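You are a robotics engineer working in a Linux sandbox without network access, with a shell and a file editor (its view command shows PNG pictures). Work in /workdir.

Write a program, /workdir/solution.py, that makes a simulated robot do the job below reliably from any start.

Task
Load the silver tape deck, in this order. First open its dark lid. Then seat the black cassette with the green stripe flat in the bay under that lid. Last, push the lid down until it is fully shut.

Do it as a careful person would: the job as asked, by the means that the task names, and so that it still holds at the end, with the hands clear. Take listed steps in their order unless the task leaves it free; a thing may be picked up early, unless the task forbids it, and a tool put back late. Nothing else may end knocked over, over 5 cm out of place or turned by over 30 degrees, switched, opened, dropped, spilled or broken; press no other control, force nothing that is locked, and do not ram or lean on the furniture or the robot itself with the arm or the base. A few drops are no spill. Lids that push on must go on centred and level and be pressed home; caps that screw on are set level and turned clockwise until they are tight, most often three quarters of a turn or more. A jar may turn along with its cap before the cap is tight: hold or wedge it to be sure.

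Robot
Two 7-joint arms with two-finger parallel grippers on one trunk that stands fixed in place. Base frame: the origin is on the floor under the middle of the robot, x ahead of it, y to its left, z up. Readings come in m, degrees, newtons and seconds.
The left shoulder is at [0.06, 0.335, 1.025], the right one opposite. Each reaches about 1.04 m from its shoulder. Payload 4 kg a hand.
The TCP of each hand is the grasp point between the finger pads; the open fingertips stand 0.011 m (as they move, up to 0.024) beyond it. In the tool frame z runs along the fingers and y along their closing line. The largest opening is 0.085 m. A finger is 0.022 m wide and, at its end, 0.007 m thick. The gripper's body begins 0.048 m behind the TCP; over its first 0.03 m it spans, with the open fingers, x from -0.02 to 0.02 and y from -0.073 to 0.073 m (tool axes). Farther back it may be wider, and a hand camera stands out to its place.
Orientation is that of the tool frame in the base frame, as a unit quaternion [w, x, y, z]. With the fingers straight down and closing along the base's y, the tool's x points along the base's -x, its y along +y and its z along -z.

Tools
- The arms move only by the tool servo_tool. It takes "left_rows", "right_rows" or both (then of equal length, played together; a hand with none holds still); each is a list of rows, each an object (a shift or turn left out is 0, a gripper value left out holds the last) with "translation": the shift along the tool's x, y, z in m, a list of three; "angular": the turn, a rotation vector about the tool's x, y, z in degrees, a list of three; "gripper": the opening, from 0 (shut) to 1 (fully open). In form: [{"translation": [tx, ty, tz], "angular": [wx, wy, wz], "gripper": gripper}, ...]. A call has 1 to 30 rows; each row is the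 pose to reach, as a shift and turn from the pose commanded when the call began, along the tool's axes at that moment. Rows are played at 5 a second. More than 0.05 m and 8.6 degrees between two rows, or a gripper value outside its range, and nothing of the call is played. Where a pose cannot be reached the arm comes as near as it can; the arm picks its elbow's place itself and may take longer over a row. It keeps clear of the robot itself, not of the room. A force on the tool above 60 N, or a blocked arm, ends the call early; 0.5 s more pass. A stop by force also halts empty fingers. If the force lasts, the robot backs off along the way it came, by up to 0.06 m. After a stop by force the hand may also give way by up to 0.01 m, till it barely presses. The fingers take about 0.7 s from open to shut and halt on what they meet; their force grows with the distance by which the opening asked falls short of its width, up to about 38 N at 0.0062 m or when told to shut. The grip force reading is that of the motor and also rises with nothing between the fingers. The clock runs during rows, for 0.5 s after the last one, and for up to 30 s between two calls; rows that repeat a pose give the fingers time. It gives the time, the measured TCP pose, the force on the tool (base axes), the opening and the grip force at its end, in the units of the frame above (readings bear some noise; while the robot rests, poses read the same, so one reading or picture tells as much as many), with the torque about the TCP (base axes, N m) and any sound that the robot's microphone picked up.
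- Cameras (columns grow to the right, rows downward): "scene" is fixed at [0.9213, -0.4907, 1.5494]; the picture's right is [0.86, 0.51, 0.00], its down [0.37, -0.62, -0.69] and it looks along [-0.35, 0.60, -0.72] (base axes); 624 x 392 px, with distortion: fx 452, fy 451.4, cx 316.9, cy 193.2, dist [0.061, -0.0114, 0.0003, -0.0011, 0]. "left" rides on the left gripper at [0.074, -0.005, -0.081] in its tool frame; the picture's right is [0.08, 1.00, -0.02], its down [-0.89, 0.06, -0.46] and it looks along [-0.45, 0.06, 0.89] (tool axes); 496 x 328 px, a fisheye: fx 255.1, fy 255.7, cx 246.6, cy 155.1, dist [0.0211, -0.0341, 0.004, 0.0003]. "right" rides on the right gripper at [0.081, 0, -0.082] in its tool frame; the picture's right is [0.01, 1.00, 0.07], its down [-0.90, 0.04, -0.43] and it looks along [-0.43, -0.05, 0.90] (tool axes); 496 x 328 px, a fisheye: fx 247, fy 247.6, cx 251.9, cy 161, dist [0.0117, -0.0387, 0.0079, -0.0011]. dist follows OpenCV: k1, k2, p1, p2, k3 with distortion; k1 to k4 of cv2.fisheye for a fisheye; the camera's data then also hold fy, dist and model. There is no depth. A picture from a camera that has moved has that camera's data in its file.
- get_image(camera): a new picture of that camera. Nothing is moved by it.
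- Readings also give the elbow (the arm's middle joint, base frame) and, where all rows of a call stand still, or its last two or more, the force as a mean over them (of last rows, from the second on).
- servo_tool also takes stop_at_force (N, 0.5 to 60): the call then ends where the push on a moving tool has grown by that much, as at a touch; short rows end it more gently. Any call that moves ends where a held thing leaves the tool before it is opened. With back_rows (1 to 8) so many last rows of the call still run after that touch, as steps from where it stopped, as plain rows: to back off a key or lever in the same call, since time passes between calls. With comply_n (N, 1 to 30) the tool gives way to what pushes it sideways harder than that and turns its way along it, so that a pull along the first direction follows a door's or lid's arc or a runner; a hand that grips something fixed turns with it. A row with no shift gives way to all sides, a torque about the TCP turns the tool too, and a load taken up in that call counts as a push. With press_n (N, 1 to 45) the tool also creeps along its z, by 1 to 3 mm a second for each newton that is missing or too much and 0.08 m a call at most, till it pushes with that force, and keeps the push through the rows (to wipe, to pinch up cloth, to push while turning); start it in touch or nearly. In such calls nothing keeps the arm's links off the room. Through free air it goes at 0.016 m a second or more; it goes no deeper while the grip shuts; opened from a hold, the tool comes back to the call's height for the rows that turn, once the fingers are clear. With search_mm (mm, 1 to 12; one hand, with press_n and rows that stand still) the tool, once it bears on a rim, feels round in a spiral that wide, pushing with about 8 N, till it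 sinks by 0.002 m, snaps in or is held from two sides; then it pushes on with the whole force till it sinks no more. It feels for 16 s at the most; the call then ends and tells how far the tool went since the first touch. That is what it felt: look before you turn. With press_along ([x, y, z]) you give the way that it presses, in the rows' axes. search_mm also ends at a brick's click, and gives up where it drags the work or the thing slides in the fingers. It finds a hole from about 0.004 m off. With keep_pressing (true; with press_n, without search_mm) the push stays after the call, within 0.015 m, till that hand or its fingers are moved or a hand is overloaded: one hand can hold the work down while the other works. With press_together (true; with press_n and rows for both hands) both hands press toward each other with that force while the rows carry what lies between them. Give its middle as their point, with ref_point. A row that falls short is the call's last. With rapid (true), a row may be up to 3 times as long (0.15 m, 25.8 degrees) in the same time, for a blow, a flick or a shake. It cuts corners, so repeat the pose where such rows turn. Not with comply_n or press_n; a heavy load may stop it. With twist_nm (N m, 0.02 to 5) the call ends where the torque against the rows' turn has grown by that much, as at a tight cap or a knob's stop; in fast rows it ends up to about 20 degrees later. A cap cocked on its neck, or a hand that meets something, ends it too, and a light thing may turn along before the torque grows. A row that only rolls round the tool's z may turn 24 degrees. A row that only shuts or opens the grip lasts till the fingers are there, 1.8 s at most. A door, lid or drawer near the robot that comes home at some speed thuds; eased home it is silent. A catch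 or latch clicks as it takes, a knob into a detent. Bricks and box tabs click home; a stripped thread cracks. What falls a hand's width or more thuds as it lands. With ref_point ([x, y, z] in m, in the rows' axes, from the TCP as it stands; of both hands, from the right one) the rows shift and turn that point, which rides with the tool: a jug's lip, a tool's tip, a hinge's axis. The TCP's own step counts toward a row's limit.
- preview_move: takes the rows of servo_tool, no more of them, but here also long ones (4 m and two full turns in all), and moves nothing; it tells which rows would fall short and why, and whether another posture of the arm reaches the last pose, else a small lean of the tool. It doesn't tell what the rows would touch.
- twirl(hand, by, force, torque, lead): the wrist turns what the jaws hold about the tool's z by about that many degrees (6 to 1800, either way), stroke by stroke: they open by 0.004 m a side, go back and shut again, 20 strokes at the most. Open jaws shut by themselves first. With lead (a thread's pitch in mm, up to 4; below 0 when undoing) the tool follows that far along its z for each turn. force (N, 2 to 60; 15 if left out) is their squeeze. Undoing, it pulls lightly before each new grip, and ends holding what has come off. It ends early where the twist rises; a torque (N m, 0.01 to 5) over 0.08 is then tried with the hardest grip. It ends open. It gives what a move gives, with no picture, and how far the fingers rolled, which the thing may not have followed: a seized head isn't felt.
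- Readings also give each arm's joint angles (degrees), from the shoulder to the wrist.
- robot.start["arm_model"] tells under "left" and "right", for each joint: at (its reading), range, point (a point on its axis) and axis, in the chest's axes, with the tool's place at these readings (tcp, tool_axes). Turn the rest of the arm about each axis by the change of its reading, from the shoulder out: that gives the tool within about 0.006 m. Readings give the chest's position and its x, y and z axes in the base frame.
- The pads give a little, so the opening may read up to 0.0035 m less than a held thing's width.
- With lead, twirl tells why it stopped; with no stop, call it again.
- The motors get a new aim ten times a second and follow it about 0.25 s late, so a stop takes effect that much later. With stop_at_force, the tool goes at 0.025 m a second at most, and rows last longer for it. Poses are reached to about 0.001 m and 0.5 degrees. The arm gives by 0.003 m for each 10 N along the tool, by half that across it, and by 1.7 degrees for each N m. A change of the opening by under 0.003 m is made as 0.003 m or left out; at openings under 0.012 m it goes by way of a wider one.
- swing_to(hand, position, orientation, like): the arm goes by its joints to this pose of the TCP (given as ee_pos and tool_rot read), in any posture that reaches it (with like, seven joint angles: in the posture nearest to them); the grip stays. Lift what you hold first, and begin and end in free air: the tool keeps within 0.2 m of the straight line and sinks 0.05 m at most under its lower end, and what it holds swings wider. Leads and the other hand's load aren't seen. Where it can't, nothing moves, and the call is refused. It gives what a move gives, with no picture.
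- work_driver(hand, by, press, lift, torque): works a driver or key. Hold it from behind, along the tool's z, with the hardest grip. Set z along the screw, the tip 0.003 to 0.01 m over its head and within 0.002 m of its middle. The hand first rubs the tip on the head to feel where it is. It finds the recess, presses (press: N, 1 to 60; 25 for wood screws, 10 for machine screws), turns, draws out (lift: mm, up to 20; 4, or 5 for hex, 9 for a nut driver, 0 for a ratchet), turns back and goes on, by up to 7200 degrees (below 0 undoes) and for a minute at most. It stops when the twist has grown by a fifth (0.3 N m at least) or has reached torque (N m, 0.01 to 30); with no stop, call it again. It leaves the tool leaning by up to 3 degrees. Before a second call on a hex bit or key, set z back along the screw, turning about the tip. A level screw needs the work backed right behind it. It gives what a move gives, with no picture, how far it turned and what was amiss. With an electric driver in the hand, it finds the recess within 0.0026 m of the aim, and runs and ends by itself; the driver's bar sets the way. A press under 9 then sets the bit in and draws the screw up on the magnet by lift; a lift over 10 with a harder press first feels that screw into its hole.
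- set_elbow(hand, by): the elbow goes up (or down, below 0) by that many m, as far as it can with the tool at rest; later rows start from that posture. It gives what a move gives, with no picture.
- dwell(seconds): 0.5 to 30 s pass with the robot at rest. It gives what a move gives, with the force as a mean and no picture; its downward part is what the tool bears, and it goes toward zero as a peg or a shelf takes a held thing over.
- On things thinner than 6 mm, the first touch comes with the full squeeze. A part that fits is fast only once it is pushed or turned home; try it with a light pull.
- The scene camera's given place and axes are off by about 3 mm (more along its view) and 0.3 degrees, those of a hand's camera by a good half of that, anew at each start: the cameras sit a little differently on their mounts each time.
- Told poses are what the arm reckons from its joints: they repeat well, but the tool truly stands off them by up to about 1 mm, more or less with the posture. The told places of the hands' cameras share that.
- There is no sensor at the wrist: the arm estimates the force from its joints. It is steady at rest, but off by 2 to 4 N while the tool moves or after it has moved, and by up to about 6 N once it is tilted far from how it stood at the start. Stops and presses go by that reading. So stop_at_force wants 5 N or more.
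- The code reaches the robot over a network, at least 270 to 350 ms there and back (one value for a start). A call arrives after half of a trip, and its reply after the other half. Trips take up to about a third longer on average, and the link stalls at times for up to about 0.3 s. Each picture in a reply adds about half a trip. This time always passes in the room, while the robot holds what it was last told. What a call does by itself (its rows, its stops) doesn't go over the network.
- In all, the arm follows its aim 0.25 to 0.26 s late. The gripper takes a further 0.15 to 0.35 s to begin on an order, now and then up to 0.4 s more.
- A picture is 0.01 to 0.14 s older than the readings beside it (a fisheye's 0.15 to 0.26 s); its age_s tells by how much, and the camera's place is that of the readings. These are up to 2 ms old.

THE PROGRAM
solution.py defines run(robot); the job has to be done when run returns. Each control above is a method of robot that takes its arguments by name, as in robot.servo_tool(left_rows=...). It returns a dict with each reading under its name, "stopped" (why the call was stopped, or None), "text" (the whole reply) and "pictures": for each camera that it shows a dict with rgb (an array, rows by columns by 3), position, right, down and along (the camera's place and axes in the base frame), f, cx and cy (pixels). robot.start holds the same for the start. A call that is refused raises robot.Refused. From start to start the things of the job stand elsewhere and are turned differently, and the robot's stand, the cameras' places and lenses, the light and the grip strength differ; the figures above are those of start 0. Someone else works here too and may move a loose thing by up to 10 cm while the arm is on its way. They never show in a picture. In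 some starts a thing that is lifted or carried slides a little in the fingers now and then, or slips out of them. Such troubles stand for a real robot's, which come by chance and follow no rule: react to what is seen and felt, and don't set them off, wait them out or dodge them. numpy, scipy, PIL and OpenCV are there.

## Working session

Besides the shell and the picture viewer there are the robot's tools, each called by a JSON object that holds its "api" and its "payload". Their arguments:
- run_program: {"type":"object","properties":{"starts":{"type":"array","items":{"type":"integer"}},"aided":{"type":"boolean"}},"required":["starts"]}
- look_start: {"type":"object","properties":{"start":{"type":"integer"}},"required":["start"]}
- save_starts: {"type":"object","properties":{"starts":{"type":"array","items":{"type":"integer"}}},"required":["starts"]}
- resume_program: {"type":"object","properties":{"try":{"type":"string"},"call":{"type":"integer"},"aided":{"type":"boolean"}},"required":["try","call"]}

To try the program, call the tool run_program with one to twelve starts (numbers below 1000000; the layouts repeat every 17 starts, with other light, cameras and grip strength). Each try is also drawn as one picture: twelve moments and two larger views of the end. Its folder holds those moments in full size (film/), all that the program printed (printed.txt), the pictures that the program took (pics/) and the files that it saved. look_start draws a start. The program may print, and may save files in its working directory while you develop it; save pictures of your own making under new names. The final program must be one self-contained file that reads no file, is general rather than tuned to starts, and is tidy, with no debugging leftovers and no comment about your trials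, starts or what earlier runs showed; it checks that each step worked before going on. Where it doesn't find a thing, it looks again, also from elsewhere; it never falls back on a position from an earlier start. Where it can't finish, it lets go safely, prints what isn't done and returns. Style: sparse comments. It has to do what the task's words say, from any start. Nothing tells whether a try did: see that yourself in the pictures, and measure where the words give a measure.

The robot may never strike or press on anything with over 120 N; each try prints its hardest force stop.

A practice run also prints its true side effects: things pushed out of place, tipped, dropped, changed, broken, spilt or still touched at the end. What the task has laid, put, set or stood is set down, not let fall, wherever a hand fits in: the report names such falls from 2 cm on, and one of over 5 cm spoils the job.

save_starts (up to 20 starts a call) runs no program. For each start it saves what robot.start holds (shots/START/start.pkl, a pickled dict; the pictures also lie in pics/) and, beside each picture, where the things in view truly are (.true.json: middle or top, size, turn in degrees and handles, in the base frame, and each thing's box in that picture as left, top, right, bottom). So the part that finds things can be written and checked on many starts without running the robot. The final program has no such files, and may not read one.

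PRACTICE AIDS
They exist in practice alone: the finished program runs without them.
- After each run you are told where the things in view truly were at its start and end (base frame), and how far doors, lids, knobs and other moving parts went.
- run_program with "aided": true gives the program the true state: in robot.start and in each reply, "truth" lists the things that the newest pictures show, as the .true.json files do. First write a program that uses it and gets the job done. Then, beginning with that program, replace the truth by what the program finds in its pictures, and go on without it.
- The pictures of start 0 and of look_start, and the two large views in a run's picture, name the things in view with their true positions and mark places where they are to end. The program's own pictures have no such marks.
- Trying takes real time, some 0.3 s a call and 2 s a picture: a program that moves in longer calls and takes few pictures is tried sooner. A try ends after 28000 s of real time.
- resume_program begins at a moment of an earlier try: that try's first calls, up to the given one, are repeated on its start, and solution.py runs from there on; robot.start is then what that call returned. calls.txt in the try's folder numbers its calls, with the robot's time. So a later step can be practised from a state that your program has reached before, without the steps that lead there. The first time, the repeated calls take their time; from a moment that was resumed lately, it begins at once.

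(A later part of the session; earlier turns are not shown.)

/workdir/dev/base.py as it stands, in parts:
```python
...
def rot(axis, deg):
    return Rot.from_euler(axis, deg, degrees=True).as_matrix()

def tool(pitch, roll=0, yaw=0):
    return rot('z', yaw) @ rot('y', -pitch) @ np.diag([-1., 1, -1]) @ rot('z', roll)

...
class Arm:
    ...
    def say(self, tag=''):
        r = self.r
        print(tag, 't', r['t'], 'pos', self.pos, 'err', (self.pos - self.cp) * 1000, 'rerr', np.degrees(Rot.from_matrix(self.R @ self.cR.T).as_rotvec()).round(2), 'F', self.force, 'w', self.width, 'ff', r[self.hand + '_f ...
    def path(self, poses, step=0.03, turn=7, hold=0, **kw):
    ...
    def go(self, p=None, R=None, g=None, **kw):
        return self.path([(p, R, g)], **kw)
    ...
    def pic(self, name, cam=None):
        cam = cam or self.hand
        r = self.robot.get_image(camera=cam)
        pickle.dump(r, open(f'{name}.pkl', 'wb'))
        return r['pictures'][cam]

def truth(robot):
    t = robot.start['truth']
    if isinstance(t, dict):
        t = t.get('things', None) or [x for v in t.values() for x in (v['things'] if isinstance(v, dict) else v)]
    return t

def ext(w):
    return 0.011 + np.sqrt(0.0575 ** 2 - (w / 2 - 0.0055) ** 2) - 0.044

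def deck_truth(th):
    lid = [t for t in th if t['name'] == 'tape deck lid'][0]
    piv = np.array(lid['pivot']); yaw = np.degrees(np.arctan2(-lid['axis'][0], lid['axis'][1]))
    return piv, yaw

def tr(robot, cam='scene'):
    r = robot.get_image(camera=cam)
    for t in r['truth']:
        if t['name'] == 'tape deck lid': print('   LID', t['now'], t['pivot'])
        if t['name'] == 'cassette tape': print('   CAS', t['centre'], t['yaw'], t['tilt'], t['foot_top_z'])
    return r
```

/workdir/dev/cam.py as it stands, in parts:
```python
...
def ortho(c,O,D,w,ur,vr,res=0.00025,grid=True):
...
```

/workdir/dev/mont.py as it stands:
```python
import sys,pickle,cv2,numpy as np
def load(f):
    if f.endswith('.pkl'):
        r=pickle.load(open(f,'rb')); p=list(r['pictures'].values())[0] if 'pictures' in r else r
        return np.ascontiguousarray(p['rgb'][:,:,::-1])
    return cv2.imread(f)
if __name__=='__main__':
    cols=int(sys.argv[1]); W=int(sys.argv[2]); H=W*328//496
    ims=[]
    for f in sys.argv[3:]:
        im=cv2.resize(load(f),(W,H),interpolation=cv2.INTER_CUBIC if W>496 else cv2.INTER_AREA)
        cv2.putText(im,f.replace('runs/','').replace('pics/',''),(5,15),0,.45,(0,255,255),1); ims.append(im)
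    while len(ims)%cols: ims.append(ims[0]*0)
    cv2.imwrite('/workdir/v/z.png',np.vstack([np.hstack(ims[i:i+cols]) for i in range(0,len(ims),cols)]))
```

{"api": "run_program", "payload": {"starts": [0,3,15], "aided": true}}

```text
start 0: the program ran to its end; ended at 64 s after 44 calls; force stops 0; side effects: none; picture: runs/007_start0/film.png
truly, at the start (base frame, m): tape deck lid middle [0.893, -0.084, 0.863], turned to -0.0 degrees (shut 0.0, open 100.0); cassette tape middle [0.664, 0.018, 0.807], turned 171.0 degrees; tape deck bay top [0.897, -0.084, 0.845], turned -87.0 degrees; yellow label record middle [0.653, 0.193, 0.802], turned 0.0 degrees; cassette tape middle [0.678, -0.166, 0.807], turned -95.0 degrees; red label record middle [0.642, 0.403, 0.802], turned 32.0 degrees; record player start key middle [0.786, 0.211, 0.867], slid to -0.0 (shut 0.0, open 0.002); lid middle [0.772, -0.332, 0.891], turned 92.0 degrees; record player stop key middle [0.788, 0.161, 0.867], slid to -0.0 (shut 0.0, open 0.002)
truly, at the end (base frame, m): tape deck lid middle [0.953, -0.081, 0.915], turned to 97.5 degrees (shut 0.0, open 100.0); cassette tape middle [0.667, -0.067, 0.807], turned 172.0 degrees; tape deck bay top [0.897, -0.084, 0.845], turned -87.0 degrees; tape deck play key middle [0.805, -0.071, 0.848], slid to -0.0 (shut 0.0, open 0.003); tape deck fast forward key middle [0.807, -0.107, 0.848], slid to -0.0 (shut 0.0, open 0.003); tape deck rewind key middle [0.803, -0.035, 0.848], slid to -0.0 (shut 0.0, open 0.003); tape deck stop key middle [0.809, -0.143, 0.848], slid to -0.0 (shut 0.0, open 0.003); tape deck middle [0.914, -0.083, 0.831], turned -87.0 degrees; cassette tape middle [0.678, -0.166, 0.807], turned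 -95.0 degrees; archive bench slide top drawer middle [0.78, -0.11, 0.674], slid to 0.0 (shut 0.0, open 0.368); record player stop key middle [0.788, 0.161, 0.867], slid to -0.0 (shut 0.0, open 0.002); lid middle [0.772, -0.332, 0.891], turned 92.0 degrees; pill bottle middle [0.772, -0.332, 0.849], turned 92.0 degrees; record player tone arm middle [0.947, 0.194, 0.904], turned to -0.0 degrees (shut 0.0, open 4.0); record player start key middle [0.786, 0.211, 0.867], slid to -0.0 (shut 0.0, open 0.002); tumbler middle [1.113, -0.242, 0.847], turned 110.0 degrees
truly, parts that move: tape deck lid turns from 0 (shut) to 100 (open) degrees: -0 at the start, -0 to 97.5 on the way, 97.5 at the end; record player start key slides from 0 (shut) to 2 (open) mm: -0 at the start, -0 to -0 on the way, -0 at the end; record player stop key slides from 0 (shut) to 2 (open) mm: -0 at the start, -0 to -0 on the way, -0 at the end; tape deck play key slides from 0 (shut) to 3 (open) mm: -0 at the start, -0 to -0 on the way, -0 at the end; tape deck fast forward key slides from 0 (shut) to 3 (open) mm: -0 at the start, -0 to -0 on the way, -0 at the end; tape deck rewind key slides from 0 (shut) to 3 (open) mm: -0 at the start, -0 to -0 on the way, -0 at the end; tape deck stop key slides from 0 (shut) to 3 (open) mm: -0 at the start, -0 to -0 on the way, -0 at the end; archive bench slide top drawer slides from 0 (shut) to 368 (open) mm: 0 at the start, 0 to 0 on the way, 0 at the end
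3 0.2  0.11] F [ 1.5 -0.2  0.1] w 0.0506 ff 0.2 q [25.1, 62.3, 15.4, 42.6, 4.6, 28.3, -24.1] stop None None
   LID 97.5 [0.946, -0.081, 0.863]
   CAS [0.664, 0.018, 0.807] 171.0 0 [0.801, 0.813]
   CAS [0.678, -0.166, 0.807] -95.0 0 [0.801, 0.813]
 t 36.9 pos [0.6642 0.0181 0.898 ] err [0.2 0.1 1. ] rerr [-0.11  0.01 -0.06] F [ 1.  -1.1  2.1] w 0.0851 ff 0.0 q [29.9, 65.7, -0.1, 22.6, 0.1, 91.8, -38.9] stop None None
   LID 97.5 [0.946, -0.081, 0.863]
   CAS [0.664, 0.018, 0.807] 171.0 0 [0.801, 0.813]
   CAS [0.678, -0.166, 0.807] -95.0 0 [0.801, 0.813]
 t 41.0 pos [0.6645 0.0184 0.8204] err [0.5 0.4 0.4] rerr [-0.11  0.01  0.17] F [ 0.8 -1.7 -1. ] w 0.0765 ff 0.0 q [29.9, 67.6, -0.1, 32.5, 0.2, 80.0, -38.8] stop None None
touch t 43.0 pos [0.6645 0.0184 0.8151] err [0.5    0.4    1.6658] rerr [-0.   -0.    0.17] F [-0.4 -2.5  2.2] w 0.0765 ff 0.2 q [29.8, 67.8, -0.1, 33.2, 0.2, 79.1, -38.7] stop None None
[0.801, 0.813] 0.8008380967374356
 t 44.2 pos [0.6645 0.0185 0.8234] err [0.5    0.5    0.5325] rerr [-0.11  0.01  0.17] F [ 0.7 -2.7 -1.2] w 0.0765 ff 0.0 q [29.9, 67.5, -0.1, 32.3, 0.2, 80.4, -38.7] stop None None
grip t 46.0 pos [0.6642 0.0184 0.8246] err [0.2    0.4    1.7325] rerr [ 0.11 -0.01  0.17] F [-0.5 -0.8  0.9] w 0.0 ff 29.2 q [29.8, 67.1, -0.2, 32.8, 0.1, 80.0, -38.7] stop None None
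hover t 52.6 pos [ 0.8761 -0.0836  0.8987] err [0.3337 0.528  0.5516] rerr [ 0.05 -0.02  0.01] F [ 2.  -2.2 -0.1] w 0.0 ff 29.1 q [17.2, 67.1, -12.5, 28.4, 23.9, 56.3, 65.4] stop None None
   LID 97.5 [0.946, -0.081, 0.863]
   CAS [0.667, -0.067, 0.807] 172.0 0 [0.801, 0.813]
   CAS [0.678, -0.166, 0.807] -95.0 0 [0.801, 0.813]
down t 56.7 pos [ 0.8811 -0.084   0.8831] err [ 0.3337  0.128  -0.0484] rerr [-0.03 -0.1  -0.01] F [1.9 0.1 0.2] w 0.0 ff 29.4 q [17.2, 68.7, -12.3, 27.6, 24.0, 55.3, 65.4] stop None None
   LID 97.5 [0.946, -0.081, 0.863]
   CAS [0.667, -0.067, 0.807] 172.0 0 [0.801, 0.813]
   CAS [0.678, -0.166, 0.807] -95.0 0 [0.801, 0.813]
rel t 60.7 pos [ 0.8811 -0.0841  0.8829] err [ 0.3337  0.028  -0.2484] rerr [-0.03 -0.1  -0.01] F [3.3 0.1 0.2] w 0.0723 ff 0.1 q [17.2, 68.8, -12.3, 27.5, 24.0, 55.4, 65.5] stop None None
   LID 97.5 [0.946, -0.081, 0.863]
   CAS [0.667, -0.067, 0.807] 172.0 0 [0.801, 0.813]
   CAS [0.678, -0.166, 0.807] -95.0 0 [0.801, 0.813]
   LID 97.5 [0.946, -0.081, 0.863]
   CAS [0.667, -0.067, 0.807] 172.0 0 [0.801, 0.813]
   CAS [0.678, -0.166, 0.807] -95.0 0 [0.801, 0.813]
bay [ 0.8971 -0.0834  0.8503] -87.13759477388825

start 3: the program ran to its end; ended at 65 s after 44 calls; force stops 0; side effects: none; picture: runs/007_start3/film.png
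truly, at the start (base frame, m): tape deck lid middle [0.849, -0.118, 0.863], turned to -0.0 degrees (shut 0.0, open 100.0); cassette tape middle [0.621, -0.041, 0.806], turned 33.0 degrees; tape deck bay top [0.852, -0.119, 0.844], turned -95.0 degrees; yellow label record middle [0.65, 0.19, 0.801], turned -8.0 degrees; cassette tape middle [0.624, -0.169, 0.806], turned -103.0 degrees; box of gauze pads middle [0.685, -0.327, 0.853], turned -138.0 degrees; record player stop key middle [0.779, 0.139, 0.866], slid to -0.0 (shut 0.0, open 0.002); record player start key middle [0.784, 0.189, 0.866], slid to -0.0 (shut 0.0, open 0.002); tape deck stop key middle [0.757, -0.164, 0.847], slid to -0.0 (shut 0.0, open 0.003); tape deck fast forward key middle [0.76, -0.129, 0.847], slid to -0.0 (shut 0.0, open 0.003)
truly, at the end (base frame, m): tape deck lid middle [0.907, -0.123, 0.915], turned to 96.4 degrees (shut 0.0, open 100.0); cassette tape middle [0.852, -0.119, 0.85], turned -95.0 degrees; tape deck bay top [0.852, -0.119, 0.844], turned -95.0 degrees; tape deck play key middle [0.763, -0.093, 0.847], slid to -0.0 (shut 0.0, open 0.003); tape deck fast forward key middle [0.76, -0.129, 0.847], slid to -0.0 (shut 0.0, open 0.003); tape deck rewind key middle [0.766, -0.057, 0.847], slid to -0.0 (shut 0.0, open 0.003); tape deck stop key middle [0.757, -0.165, 0.847], slid to -0.0 (shut 0.0, open 0.003); tape deck middle [0.869, -0.12, 0.83], turned -95.0 degrees; cassette tape middle [0.624, -0.169, 0.806], turned -103.0 degrees; archive bench slide top drawer middle [0.733, -0.128, 0.674], slid to 0.0 (shut 0.0, open 0.368); box of gauze pads middle [0.685, -0.327, 0.853], turned -138.0 degrees; record player stop key middle [0.779, 0.139, 0.866], slid to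 -0.0 (shut 0.0, open 0.002); slide scanner power switch middle [0.811, -0.386, 0.86], slid to 0.0 (shut 0.0, open 0.014); tape deck cord middle [1.085, -0.188, 0.83]; record player tone arm middle [0.941, 0.15, 0.904], turned to -0.0 degrees (shut 0.0, open 4.0); record player start key middle [0.784, 0.189, 0.866], slid to -0.0 (shut 0.0, open 0.002)
truly, parts that move: tape deck lid turns from 0 (shut) to 100 (open) degrees: -0 at the start, -0 to 96.4 on the way, 96.4 at the end; record player stop key slides from 0 (shut) to 2 (open) mm: -0 at the start, -0 to -0 on the way, -0 at the end; record player start key slides from 0 (shut) to 2 (open) mm: -0 at the start, -0 to -0 on the way, -0 at the end; tape deck stop key slides from 0 (shut) to 3 (open) mm: -0 at the start, -0 to -0 on the way, -0 at the end; tape deck fast forward key slides from 0 (shut) to 3 (open) mm: -0 at the start, -0 to -0 on the way, -0 at the end; tape deck play key slides from 0 (shut) to 3 (open) mm: -0 at the start, -0 to -0 on the way, -0 at the end; tape deck rewind key slides from 0 (shut) to 3 (open) mm: -0 at the start, -0 to -0 on the way, -0 at the end; archive bench slide top drawer slides from 0 (shut) to 368 (open) mm: 0 at the start, 0 to 0 on the way, 0 at the end
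w 0.0507 ff 0.8 q [23.0, 54.7, 4.5, 58.5, 39.9, 26.5, -56.6] stop None None
   LID 96.4 [0.901, -0.123, 0.863]
   CAS [0.621, -0.041, 0.806] 33.0 0 [0.8, 0.812]
   CAS [0.624, -0.169, 0.806] -103.0 0 [0.8, 0.812]
 t 36.2 pos [ 0.6211 -0.0412  0.8965] err [ 0.1 -0.2  0.5] rerr [ 0.14 -0.08 -0.12] F [-1.6  0.   0.9] w 0.0852 ff 0.0 q [17.0, 53.7, -26.1, 53.6, 21.3, 76.5, -5.4] stop None None
   LID 96.4 [0.901, -0.123, 0.863]
   CAS [0.621, -0.041, 0.806] 33.0 0 [0.8, 0.812]
   CAS [0.624, -0.169, 0.806] -103.0 0 [0.8, 0.812]
 t 40.5 pos [ 0.6208 -0.0403  0.8192] err [-0.2  0.7  0.2] rerr [ 0.14 -0.08 -0.12] F [-1.5  1.3  0.5] w 0.0765 ff 0.1 q [16.5, 58.3, -26.0, 59.1, 23.8, 67.1, -7.6] stop None None
touch t 42.6 pos [ 0.6212 -0.0403  0.8155] err [0.2    0.7    3.0658] rerr [ 0.07 -0.22 -0.01] F [-1.5  2.8  4.5] w 0.0768 ff 1.0 q [16.6, 58.6, -25.8, 59.4, 23.9, 66.5, -7.7] stop None None
[0.8, 0.812] 0.8013423919181645
 t 43.8 pos [ 0.6206 -0.0411  0.8234] err [-0.4    -0.1     0.0282] rerr [ 0.11  0.03 -0.12] F [-0.4  1.8  0.5] w 0.0765 ff 0.1 q [16.4, 58.0, -25.9, 59.1, 23.6, 67.5, -7.4] stop None None
grip t 45.7 pos [ 0.6206 -0.0409  0.8238] err [-0.4     0.1     0.4282] rerr [ 0.11  0.03 -0.12] F [-0.5  1.7  0.7] w 0.0639 ff 23.0 q [16.5, 57.9, -25.9, 59.0, 23.6, 67.5, -7.4] stop None None
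hover t 53.4 pos [ 0.8316 -0.1167  0.8965] err [-0.0477  0.2349 -0.5308] rerr [-0.07  0.06  0.25] F [-2.4  2.2 -0.8] w 0.0639 ff 22.6 q [23.9, 57.0, 9.9, 50.2, 6.4, 45.1, -118.8] stop None None
   LID 96.4 [0.901, -0.123, 0.863]
   CAS [0.839, -0.117, 0.881] -95.0 31 [0.859, 0.902]
   CAS [0.624, -0.169, 0.806] -103.0 0 [0.8, 0.812]
down t 57.7 pos [ 0.8365 -0.1171  0.8851] err [-0.1477 -0.1651  3.0692] rerr [0.01 0.13 0.27] F [-2.4  1.8  3.9] w 0.0639 ff 22.9 q [23.6, 58.5, 9.9, 49.1, 6.1, 44.7, -118.6] stop None None
   LID 96.4 [0.901, -0.123, 0.863]
   CAS [0.845, -0.117, 0.869] -95.0 31 [0.848, 0.891]
   CAS [0.624, -0.169, 0.806] -103.0 0 [0.8, 0.812]
rel t 61.1 pos [ 0.836  -0.1173  0.8818] err [-0.6477 -0.3651 -0.2308] rerr [-0.09 -0.04 -0.01] F [-1.6  2.3  0.2] w 0.072 ff 0.2 q [23.8, 58.5, 10.2, 49.7, 6.2, 44.2, -119.2] stop None None
   LID 96.4 [0.901, -0.123, 0.863]
   CAS [0.852, -0.119, 0.85] -95.0 0 [0.844, 0.856]
   CAS [0.624, -0.169, 0.806] -103.0 0 [0.8, 0.812]
   LID 96.4 [0.901, -0.123, 0.863]
   CAS [0.852, -0.119, 0.85] -95.0 0 [0.844, 0.856]
   CAS [0.624, -0.169, 0.806] -103.0 0 [0.8, 0.812]
bay [ 0.8522 -0.1186  0.8503] -95.14276455788425

start 15: the program ran to its end; ended at 65 s after 44 calls; force stops 0; side effects: none; picture: runs/007_start15/film.png
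truly, at the start (base frame, m): tape deck lid middle [0.856, 0.022, 0.865], turned to -0.0 degrees (shut 0.0, open 100.0); cassette tape middle [0.622, 0.105, 0.808], turned -146.0 degrees; tape deck bay top [0.859, 0.022, 0.846], turned -86.0 degrees; yellow label record middle [0.611, 0.295, 0.803], turned 1.0 degrees; record player stop key middle [0.746, 0.264, 0.868], slid to -0.0 (shut 0.0, open 0.002); cassette tape middle [0.642, -0.064, 0.808], turned -94.0 degrees; record player start key middle [0.743, 0.314, 0.868], slid to -0.0 (shut 0.0, open 0.002)
truly, at the end (base frame, m): tape deck lid middle [0.915, 0.026, 0.917], turned to 97.0 degrees (shut 0.0, open 100.0); cassette tape middle [0.858, 0.023, 0.852], turned -85.0 degrees; tape deck bay top [0.859, 0.022, 0.846], turned -86.0 degrees; tape deck play key middle [0.767, 0.033, 0.849], slid to -0.0 (shut 0.0, open 0.003); tape deck fast forward key middle [0.77, -0.003, 0.849], slid to -0.0 (shut 0.0, open 0.003); tape deck rewind key middle [0.765, 0.069, 0.849], slid to -0.0 (shut 0.0, open 0.003); tape deck stop key middle [0.773, -0.039, 0.849], slid to -0.0 (shut 0.0, open 0.003); tape deck middle [0.876, 0.023, 0.832], turned -86.0 degrees; cassette tape middle [0.642, -0.064, 0.808], turned -94.0 degrees; archive bench slide top drawer middle [0.744, -0.006, 0.676], slid to 0.0 (shut 0.0, open 0.368); record player stop key middle [0.746, 0.264, 0.868], slid to -0.0 (shut 0.0, open 0.002); tape deck cord middle [1.1, -0.009, 0.832]; record player tone arm middle [0.904, 0.301, 0.906], turned to -0.0 degrees (shut 0.0, open 4.0); record player start key middle [0.743, 0.314, 0.868], slid to -0.0 (shut 0.0, open 0.002); tape deck plug middle [1.148, -0.017, 0.942], turned -86.0 degrees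; slide scanner middle [0.939, -0.283, 0.877], turned -86.0 degrees
truly, parts that move: tape deck lid turns from 0 (shut) to 100 (open) degrees: -0 at the start, -0 to 97 on the way, 97 at the end; record player stop key slides from 0 (shut) to 2 (open) mm: -0 at the start, -0 to -0 on the way, -0 at the end; record player start key slides from 0 (shut) to 2 (open) mm: -0 at the start, -0 to -0 on the way, -0 at the end; tape deck play key slides from 0 (shut) to 3 (open) mm: -0 at the start, -0 to -0 on the way, -0 at the end; tape deck fast forward key slides from 0 (shut) to 3 (open) mm: -0 at the start, -0 to -0 on the way, -0 at the end; tape deck rewind key slides from 0 (shut) to 3 (open) mm: -0 at the start, -0 to -0 on the way, -0 at the end; tape deck stop key slides from 0 (shut) to 3 (open) mm: -0 at the start, -0 to -0 on the way, -0 at the end; archive bench slide top drawer slides from 0 (shut) to 368 (open) mm: 0 at the start, 0 to 0 on the way, 0 at the end
0.4123  0.6447] rerr [0.21 0.06 0.14] F [-1.4  2.   0.8] w 0.0506 ff 0.1 q [34.7, 63.9, 18.6, 39.1, 9.6, 33.1, -35.3] stop None None
   LID 97.0 [0.908, 0.026, 0.865]
   CAS [0.622, 0.105, 0.808] -146.0 0 [0.802, 0.814]
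   CAS [0.642, -0.064, 0.808] -94.0 0 [0.802, 0.814]
 t 37.7 pos [0.6222 0.1051 0.8986] err [0.2 0.1 0.6] rerr [ 0.   -0.   -0.06] F [ 0.8 -0.1  2. ] w 0.0851 ff 0.1 q [37.3, 73.1, -7.5, 6.1, 7.3, 100.8, -4.2] stop None None
   LID 97.0 [0.908, 0.026, 0.865]
   CAS [0.622, 0.105, 0.808] -146.0 0 [0.802, 0.814]
   CAS [0.642, -0.064, 0.808] -94.0 0 [0.802, 0.814]
 t 41.9 pos [0.6226 0.1051 0.8211] err [0.6 0.1 0.1] rerr [-0.11 -0.03 -0.03] F [-2.6  1.7  2.5] w 0.0765 ff 0.0 q [36.3, 71.4, -7.7, 24.3, 7.3, 84.5, -5.5] stop None None
touch t 43.9 pos [0.6223 0.105  0.816 ] err [0.3    0.     1.5658] rerr [ 0.   -0.   -0.03] F [-1.9  0.5  5.7] w 0.0765 ff 1.1 q [36.2, 71.6, -7.7, 24.8, 7.3, 83.8, -5.4] stop None None
[0.802, 0.814] 0.8017380967374355
 t 45.1 pos [0.622  0.105  0.8247] err [0.     0.     0.9325] rerr [-0.11 -0.03 -0.03] F [0.1 0.7 1.6] w 0.0765 ff 0.1 q [36.3, 71.2, -7.6, 24.0, 7.3, 84.9, -5.4] stop None None
grip t 47.1 pos [0.622  0.1051 0.8247] err [0.     0.1    0.9325] rerr [ 0.   -0.   -0.03] F [-0.6  0.5  1. ] w 0.064 ff 26.4 q [36.3, 71.3, -7.6, 24.0, 7.3, 85.0, -5.4] stop None None
hover t 53.7 pos [0.8381 0.0219 0.9008] err [-0.1576  0.376   1.3366] rerr [-0.04 -0.12  0.11] F [ 0.2 -1.6 -1.4] w 0.064 ff 25.5 q [29.4, 68.8, 3.8, 23.2, 10.5, 60.0, 62.2] stop None None
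   LID 97.0 [0.908, 0.026, 0.865]
   CAS [0.847, 0.023, 0.886] -86.0 31 [0.865, 0.908]
   CAS [0.642, -0.064, 0.808] -94.0 0 [0.802, 0.814]
down t 58.1 pos [0.8432 0.0214 0.8857] err [-0.0576 -0.124   1.2366] rerr [-0.1  -0.03  0.  ] F [0.1 0.5 3.5] w 0.064 ff 25.6 q [29.2, 70.4, 3.8, 22.3, 10.5, 59.2, 62.1] stop None None
   LID 97.0 [0.908, 0.026, 0.865]
   CAS [0.852, 0.022, 0.872] -86.0 31 [0.85, 0.893]
   CAS [0.642, -0.064, 0.808] -94.0 0 [0.802, 0.814]
rel t 61.9 pos [0.8433 0.0218 0.8848] err [0.0424 0.276  0.3366] rerr [-0.04 -0.12  0.11] F [-0.4  0.4  2.9] w 0.0723 ff 0.0 q [29.2, 70.5, 3.8, 22.1, 10.5, 59.3, 62.2] stop None None
   LID 97.0 [0.908, 0.026, 0.865]
   CAS [0.858, 0.023, 0.852] -85.0 0 [0.846, 0.858]
   CAS [0.642, -0.064, 0.808] -94.0 0 [0.802, 0.814]
   LID 97.0 [0.908, 0.026, 0.865]
   CAS [0.858, 0.023, 0.852] -85.0 0 [0.846, 0.858]
   CAS [0.642, -0.064, 0.808] -94.0 0 [0.802, 0.814]
bay [0.8591 0.0226 0.8523] -85.9958270592906
```

```bash
cd /workdir && python3 dev/mont.py 3 496 runs/007_start0/{v0,v1,v2,v3,c0,c1}.pkl runs/007_start15/{g0,h0,h3}.pkl runs/007_start3/{h0,h1,h3}.pkl; grep -h NOTE runs/007*/printed.txt | cut -c1-200; python3 -c "
import pickle
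for n in ['c0','c1','g0']:
    r=pickle.load(open(f'runs/007_start0/{n}.pkl','rb')); print(n,[(t['centre'],t['yaw']) for t in r['truth'] if t['name']=='cassette tape'])"
```

```text
c0 [([0.664, 0.018, 0.807], 171.0), ([0.678, -0.166, 0.807], -95.0)]
c1 [([0.667, -0.064, 0.807], 171.0), ([0.678, -0.166, 0.807], -95.0)]
g0 [([0.667, -0.067, 0.807], 172.0), ([0.678, -0.166, 0.807], -95.0)]
```

View /workdir/v/z.png

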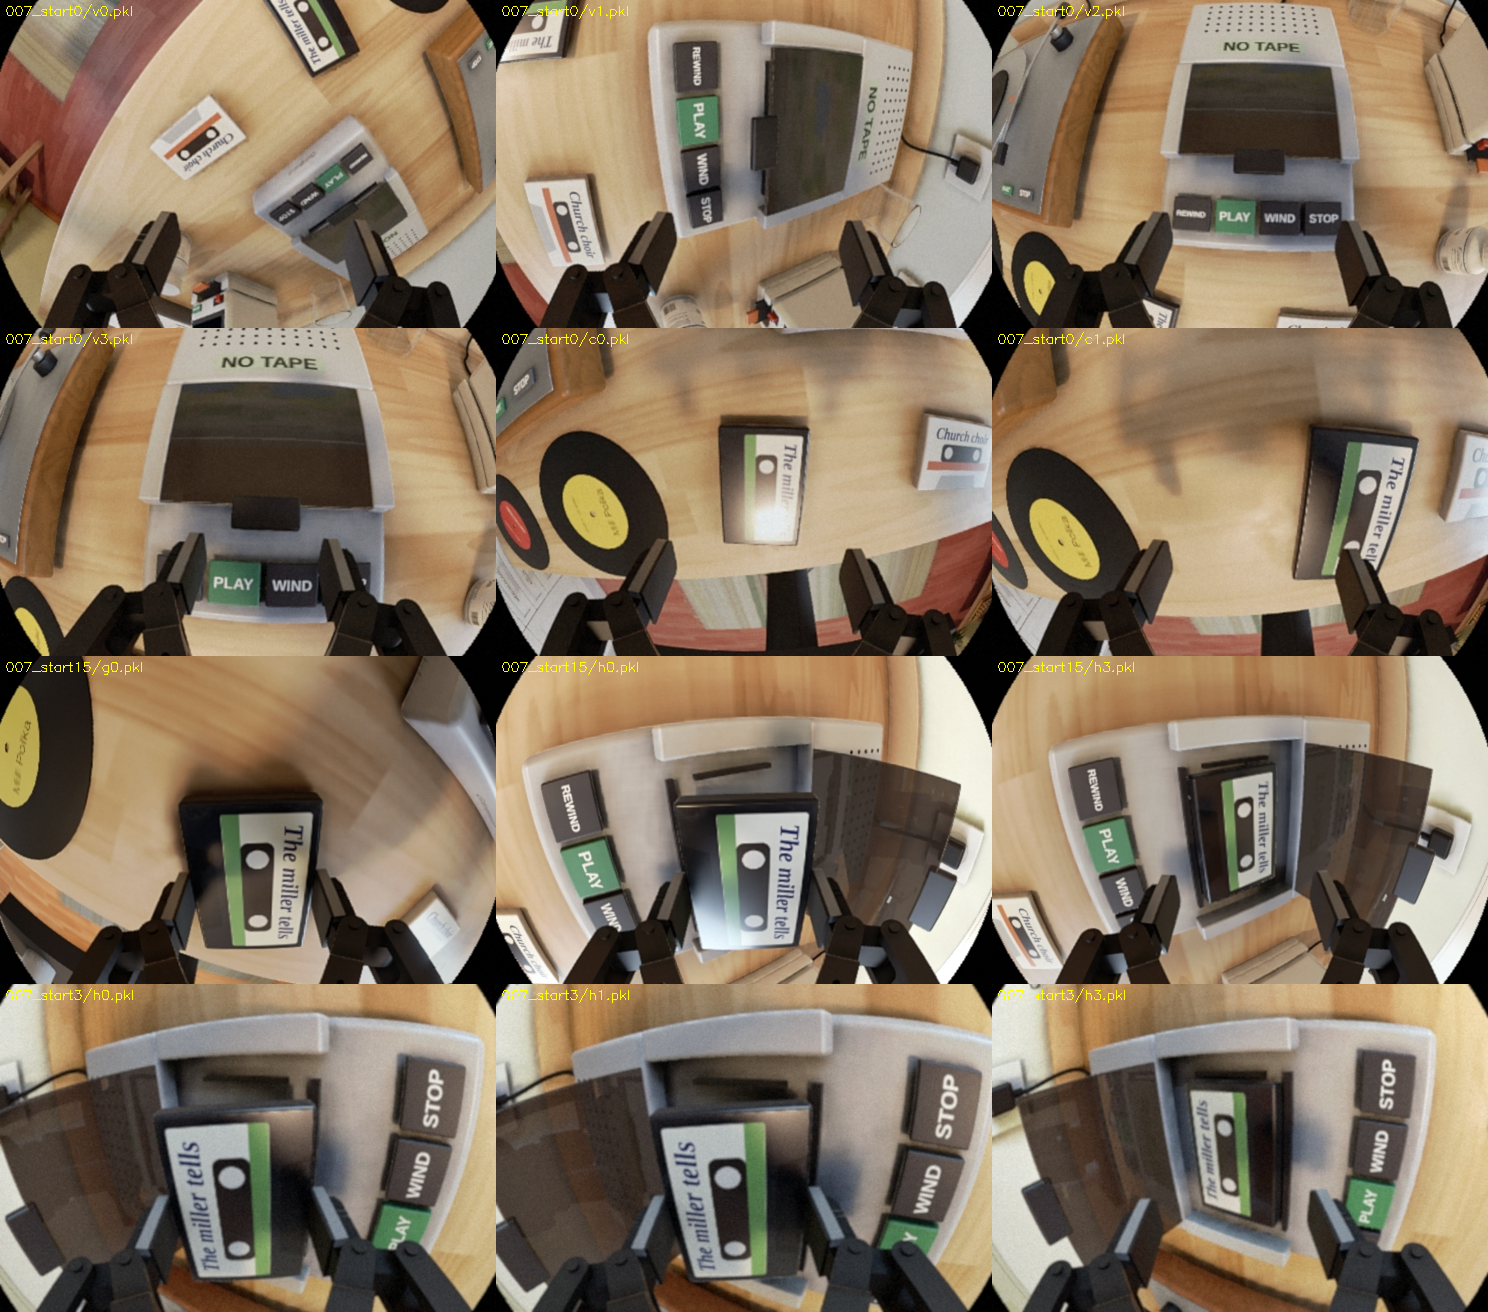

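```bash
cd /workdir && python3 -c "
import sys;sys.path.insert(0,'dev')
from cam import *
def R(f):
    r=pickle.load(open(f,'rb')); c=list(r['pictures'].values())[0]
    t=max([t for t in r['truth'] if t['name']=='cassette tape'],key=lambda t:t['centre'][1])
    return ortho(c,np.array(t['centre']),Rot.from_euler('z',t['yaw']+90,degrees=True).as_matrix(),0.006,(-.042,.042),(-.06,.06),res=0.00016)
cv2.imwrite('v/z.png',np.vstack([np.hstack([R('runs/007_start15/g0.pkl'),R('runs/007_start3/c1.pkl')]),np.hstack([R('runs/004_start1/f.pkl'),R('runs/007_start15/c1.pkl')])]))
"
```

```text
(no output)
```

View /workdir/v/z.png

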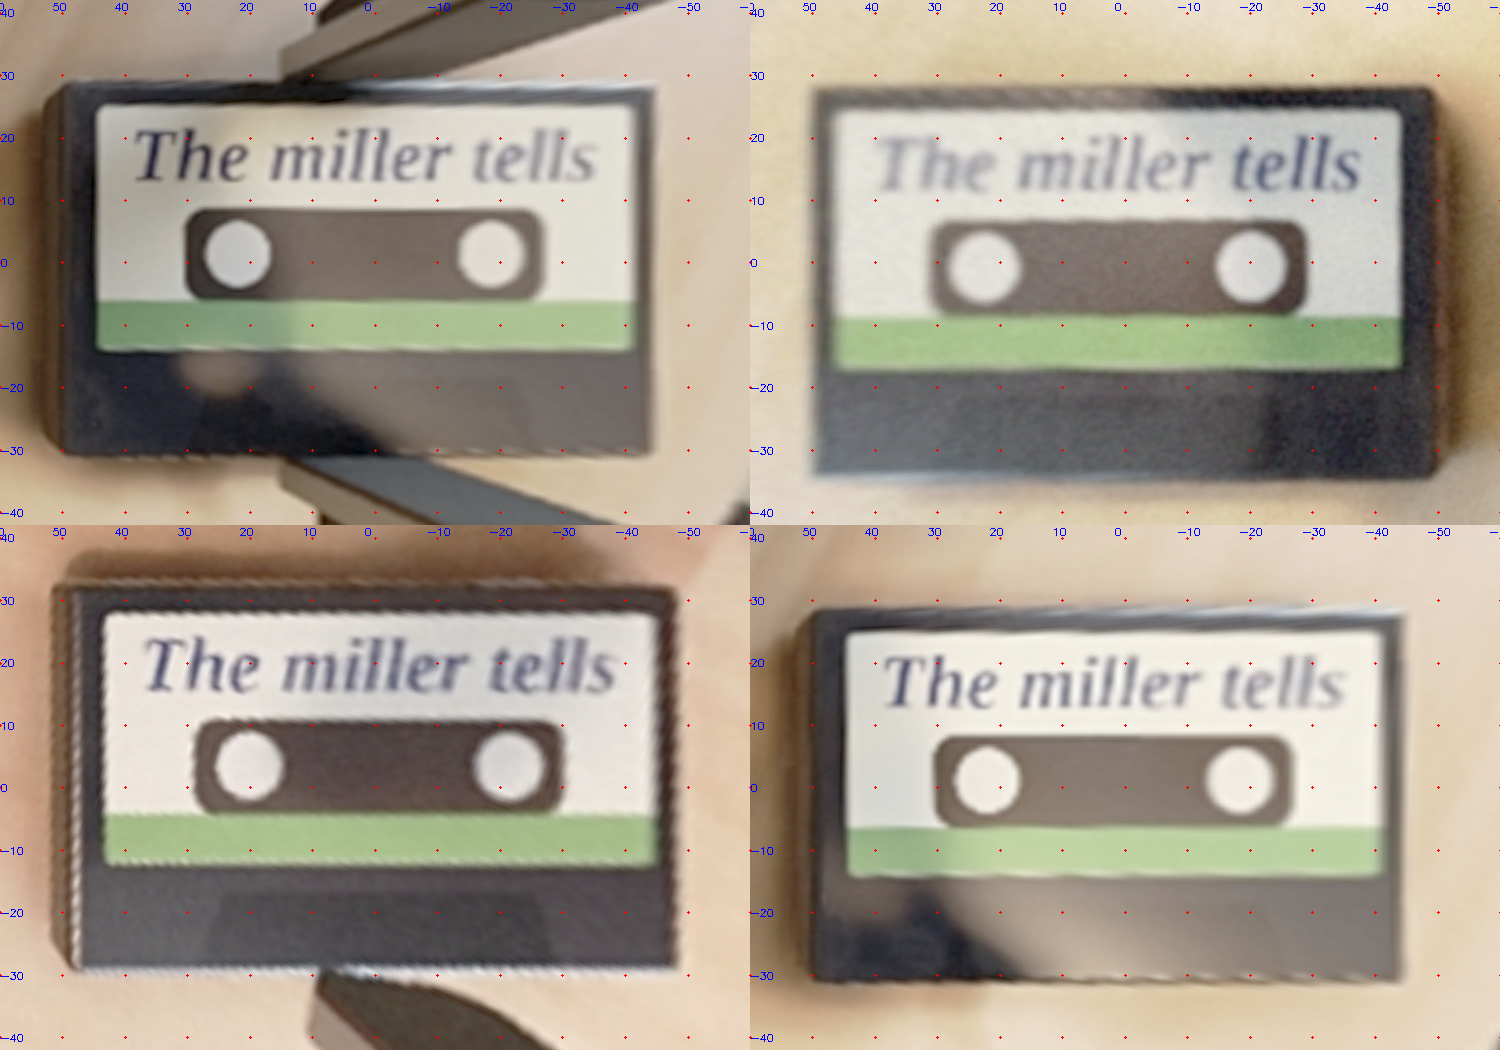

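```bash
cd /workdir && cat > dev/e6.py <<'E'
def run(robot):
    th = truth(robot)
    pickle.dump(robot.start, open('start.pkl', 'wb'))
    piv, yaw = deck_truth(th)
    D = rot('z', yaw)
    P = lambda u, v, w: piv + D @ np.array([u, v, w])
    l = Arm(robot, 'left'); l.go([0.36, 0.42, 1.16], step=0.045)
    a = Arm(robot, 'right')
    a.go(P(-0.19, 0, 0.09), tool(18, 0, yaw), step=0.04, turn=8, hold=1); a.pic('v0')
    a.go(P(-0.15, -0.02, 0.08), tool(30, 90, yaw), step=0.04, turn=8, hold=1); a.pic('v1')
    R = tool(42, 180, yaw)
    a.go(P(-0.16, 0, 0.06), tool(50, 180, yaw), turn=8, hold=1); a.pic('v2')
    off = np.array([0.006, 0, ext(0.038) - 0.0035])
    G = lambda ang: piv + D @ rot('y', ang) @ np.array([-0.1025, 0, 0.001]) - R @ off
    a.go(G(0) - R[:, 2] * 0.02, R, 0.085, hold=1); a.pic('v3')
    a.go(G(0), R, 0.05, step=0.005)
    a.go(g=0.03); a.say()
    a.path([(G(x), R) for x in [2, 4, 6, 8, 12, 18, 24, 30, 36, 42, 48]]); a.say(48)
    a.go(g=0.05)
    back = G(48) - R[:, 2] * 0.025
    R1 = tool(50, 180, yaw)
    off1 = np.array([0.011, 0, ext(0.05)])
    G1 = lambda ang: piv + D @ rot('y', ang) @ np.array([-0.075, 0, -0.0015]) - R1 @ off1
    a.path([(back, R), (G1(38) + D @ [-0.035, 0, 0.02], R1), (G1(38), R1)] + [(G1(x), R1) for x in (45, 53, 61, 69, 77, 85, 92, 97)], step=0.015)
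    a.path([(P(-0.14, 0, 0.08), tool(40, 180, yaw), 0.085), (P(-0.13, -0.02, 0.07), tool(30, 90, yaw))], turn=8, hold=1); a.pic('o1')
    cas = max([t for t in th if t['name'] == 'cassette tape'], key=lambda t: t['centre'][1])
    c = np.array(cas['centre'])
    def look(name):
        a.pic(name)
        th = pickle.load(open(name + '.pkl', 'rb'))['truth']
        return min([t for t in th if t['name'] == 'cassette tape'] or [cas], key=lambda t: np.linalg.norm(t['centre'] - c))
    cur = 90
    for k in range(3):
        roll = (-cas['yaw'] + 10) % 360 - 10; fr = 90
        if roll > 300: roll -= 180; fr = 270
        R = tool(0, roll)
        a.path([(c + [0, 0, 0.11], tool(10, (roll + cur) / 2)), (c + [0, 0, 0.08], R)], turn=8, hold=1); look(f'c0_{k}')
        cur = roll
        a.go(c + [0, 0, 0.035], R, hold=1); cas = look(f'c1_{k}')
        moved = np.array(cas['centre']) - c
        c = np.array(cas['centre'])
        if np.linalg.norm(moved) < 0.002: break
        print('MOVED', moved, cas)
    a.go(c + [0, 0, 0.013], R, 0.076)
    a.go(c + [0, 0, -0.006 + ext(0.076) - 0.002], R, step=0.002, hold=2); a.say('touch'); print(cas['foot_top_z'], a.pos[2] - ext(a.width))
    table = a.pos[2] - ext(a.width)
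    a.go([c[0], c[1], table + 0.004 + ext(0.064)], R, hold=1)
    a.go(g=0.0); a.say('grip'); a.pic('g0')
    held = a.R.T @ (np.array([c[0], c[1], table + 0.006]) - a.pos); held[1] = 0
    a.go(c + [0, 0, 0.05]); a.say('lift')
    pitch = 31
    C = D @ rot('y', -pitch); R2 = tool(pitch, fr, yaw)
    goal = P(-0.0805, 0, -0.0187 + 0.003) + C @ [0.032, 0, 0.006] - R2 @ held
    for leg in [[(c + [0, 0, 0.09], R)], [(P(-0.26, 0.05, 0.05), tool(10, (roll + fr) / 2)), (P(-0.24, 0, 0.05), tool(20, fr, yaw))], [(goal + [-0.06, 0, 0.025], R2), (goal + [-0.005, 0, 0.015], R2)]]:
        r = a.path(leg, turn=8, hold=1)
        if r['stopped'] or a.width < 0.05:
            print('SLIP'); a.pic('s0'); tr(robot); return
    a.say('hover'); a.pic('h0'); tr(robot)
    a.go(goal + [0, 0, 0.005], step=0.005, hold=1); a.pic('h1')
    a.go(goal, step=0.002, hold=2); a.say('down')
    a.go(g=0.072, hold=2)
    a.go(goal - R2[:, 2] * 0.04, g=0.085, hold=1); a.pic('h3'); tr(robot)
    print('bay', P(-0.049, 0, -0.0127), yaw - 90)
    R3 = tool(50, 180, yaw)
    a.path([(P(-0.14, 0, 0.08), R2), (P(-0.13, 0, 0.06), tool(45, 180, yaw))], turn=8, hold=1); a.pic('h4')
    off3 = np.array([-0.011, 0, ext(0) - 0.012])
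    R3 = tool(55, 180, yaw)
    H = lambda ang: piv + D @ rot('y', ang) @ np.array([-0.107, 0, 0.004]) - R3 @ off3
    a.path([(P(-0.09, 0, 0.15), R3, 0.0), (H(105) + [0, 0, 0.025], R3), (H(105), R3)], turn=8, step=0.02); a.say('hook')
    a.path([(H(x), R3) for x in (100, 93, 86, 78, 70, 62, 54, 46, 38)], hold=1); a.say('pull'); tr(robot)
    R4 = tool(40, 180, yaw)
    off4 = np.array([-0.011, 0, ext(0)])
    K = lambda ang: piv + D @ rot('y', ang) @ np.array([-0.097, 0, 0.004]) - R4 @ off4
    a.path([(K(x), R4) for x in (40, 30, 22, 15, 10, 6, 4)], hold=2); a.say('4'); tr(robot, 'right')
    for x in (2, 0, -2):
        a.go(K(x), step=0.002, hold=2); a.say(x); tr(robot, 'right')
    a.go(P(-0.16, 0, 0.06), tool(50, 180, yaw), 0.085, hold=1); a.pic('z0')
E
cat dev/base.py dev/e6.py > solution.py
```

```text
(no output)
```

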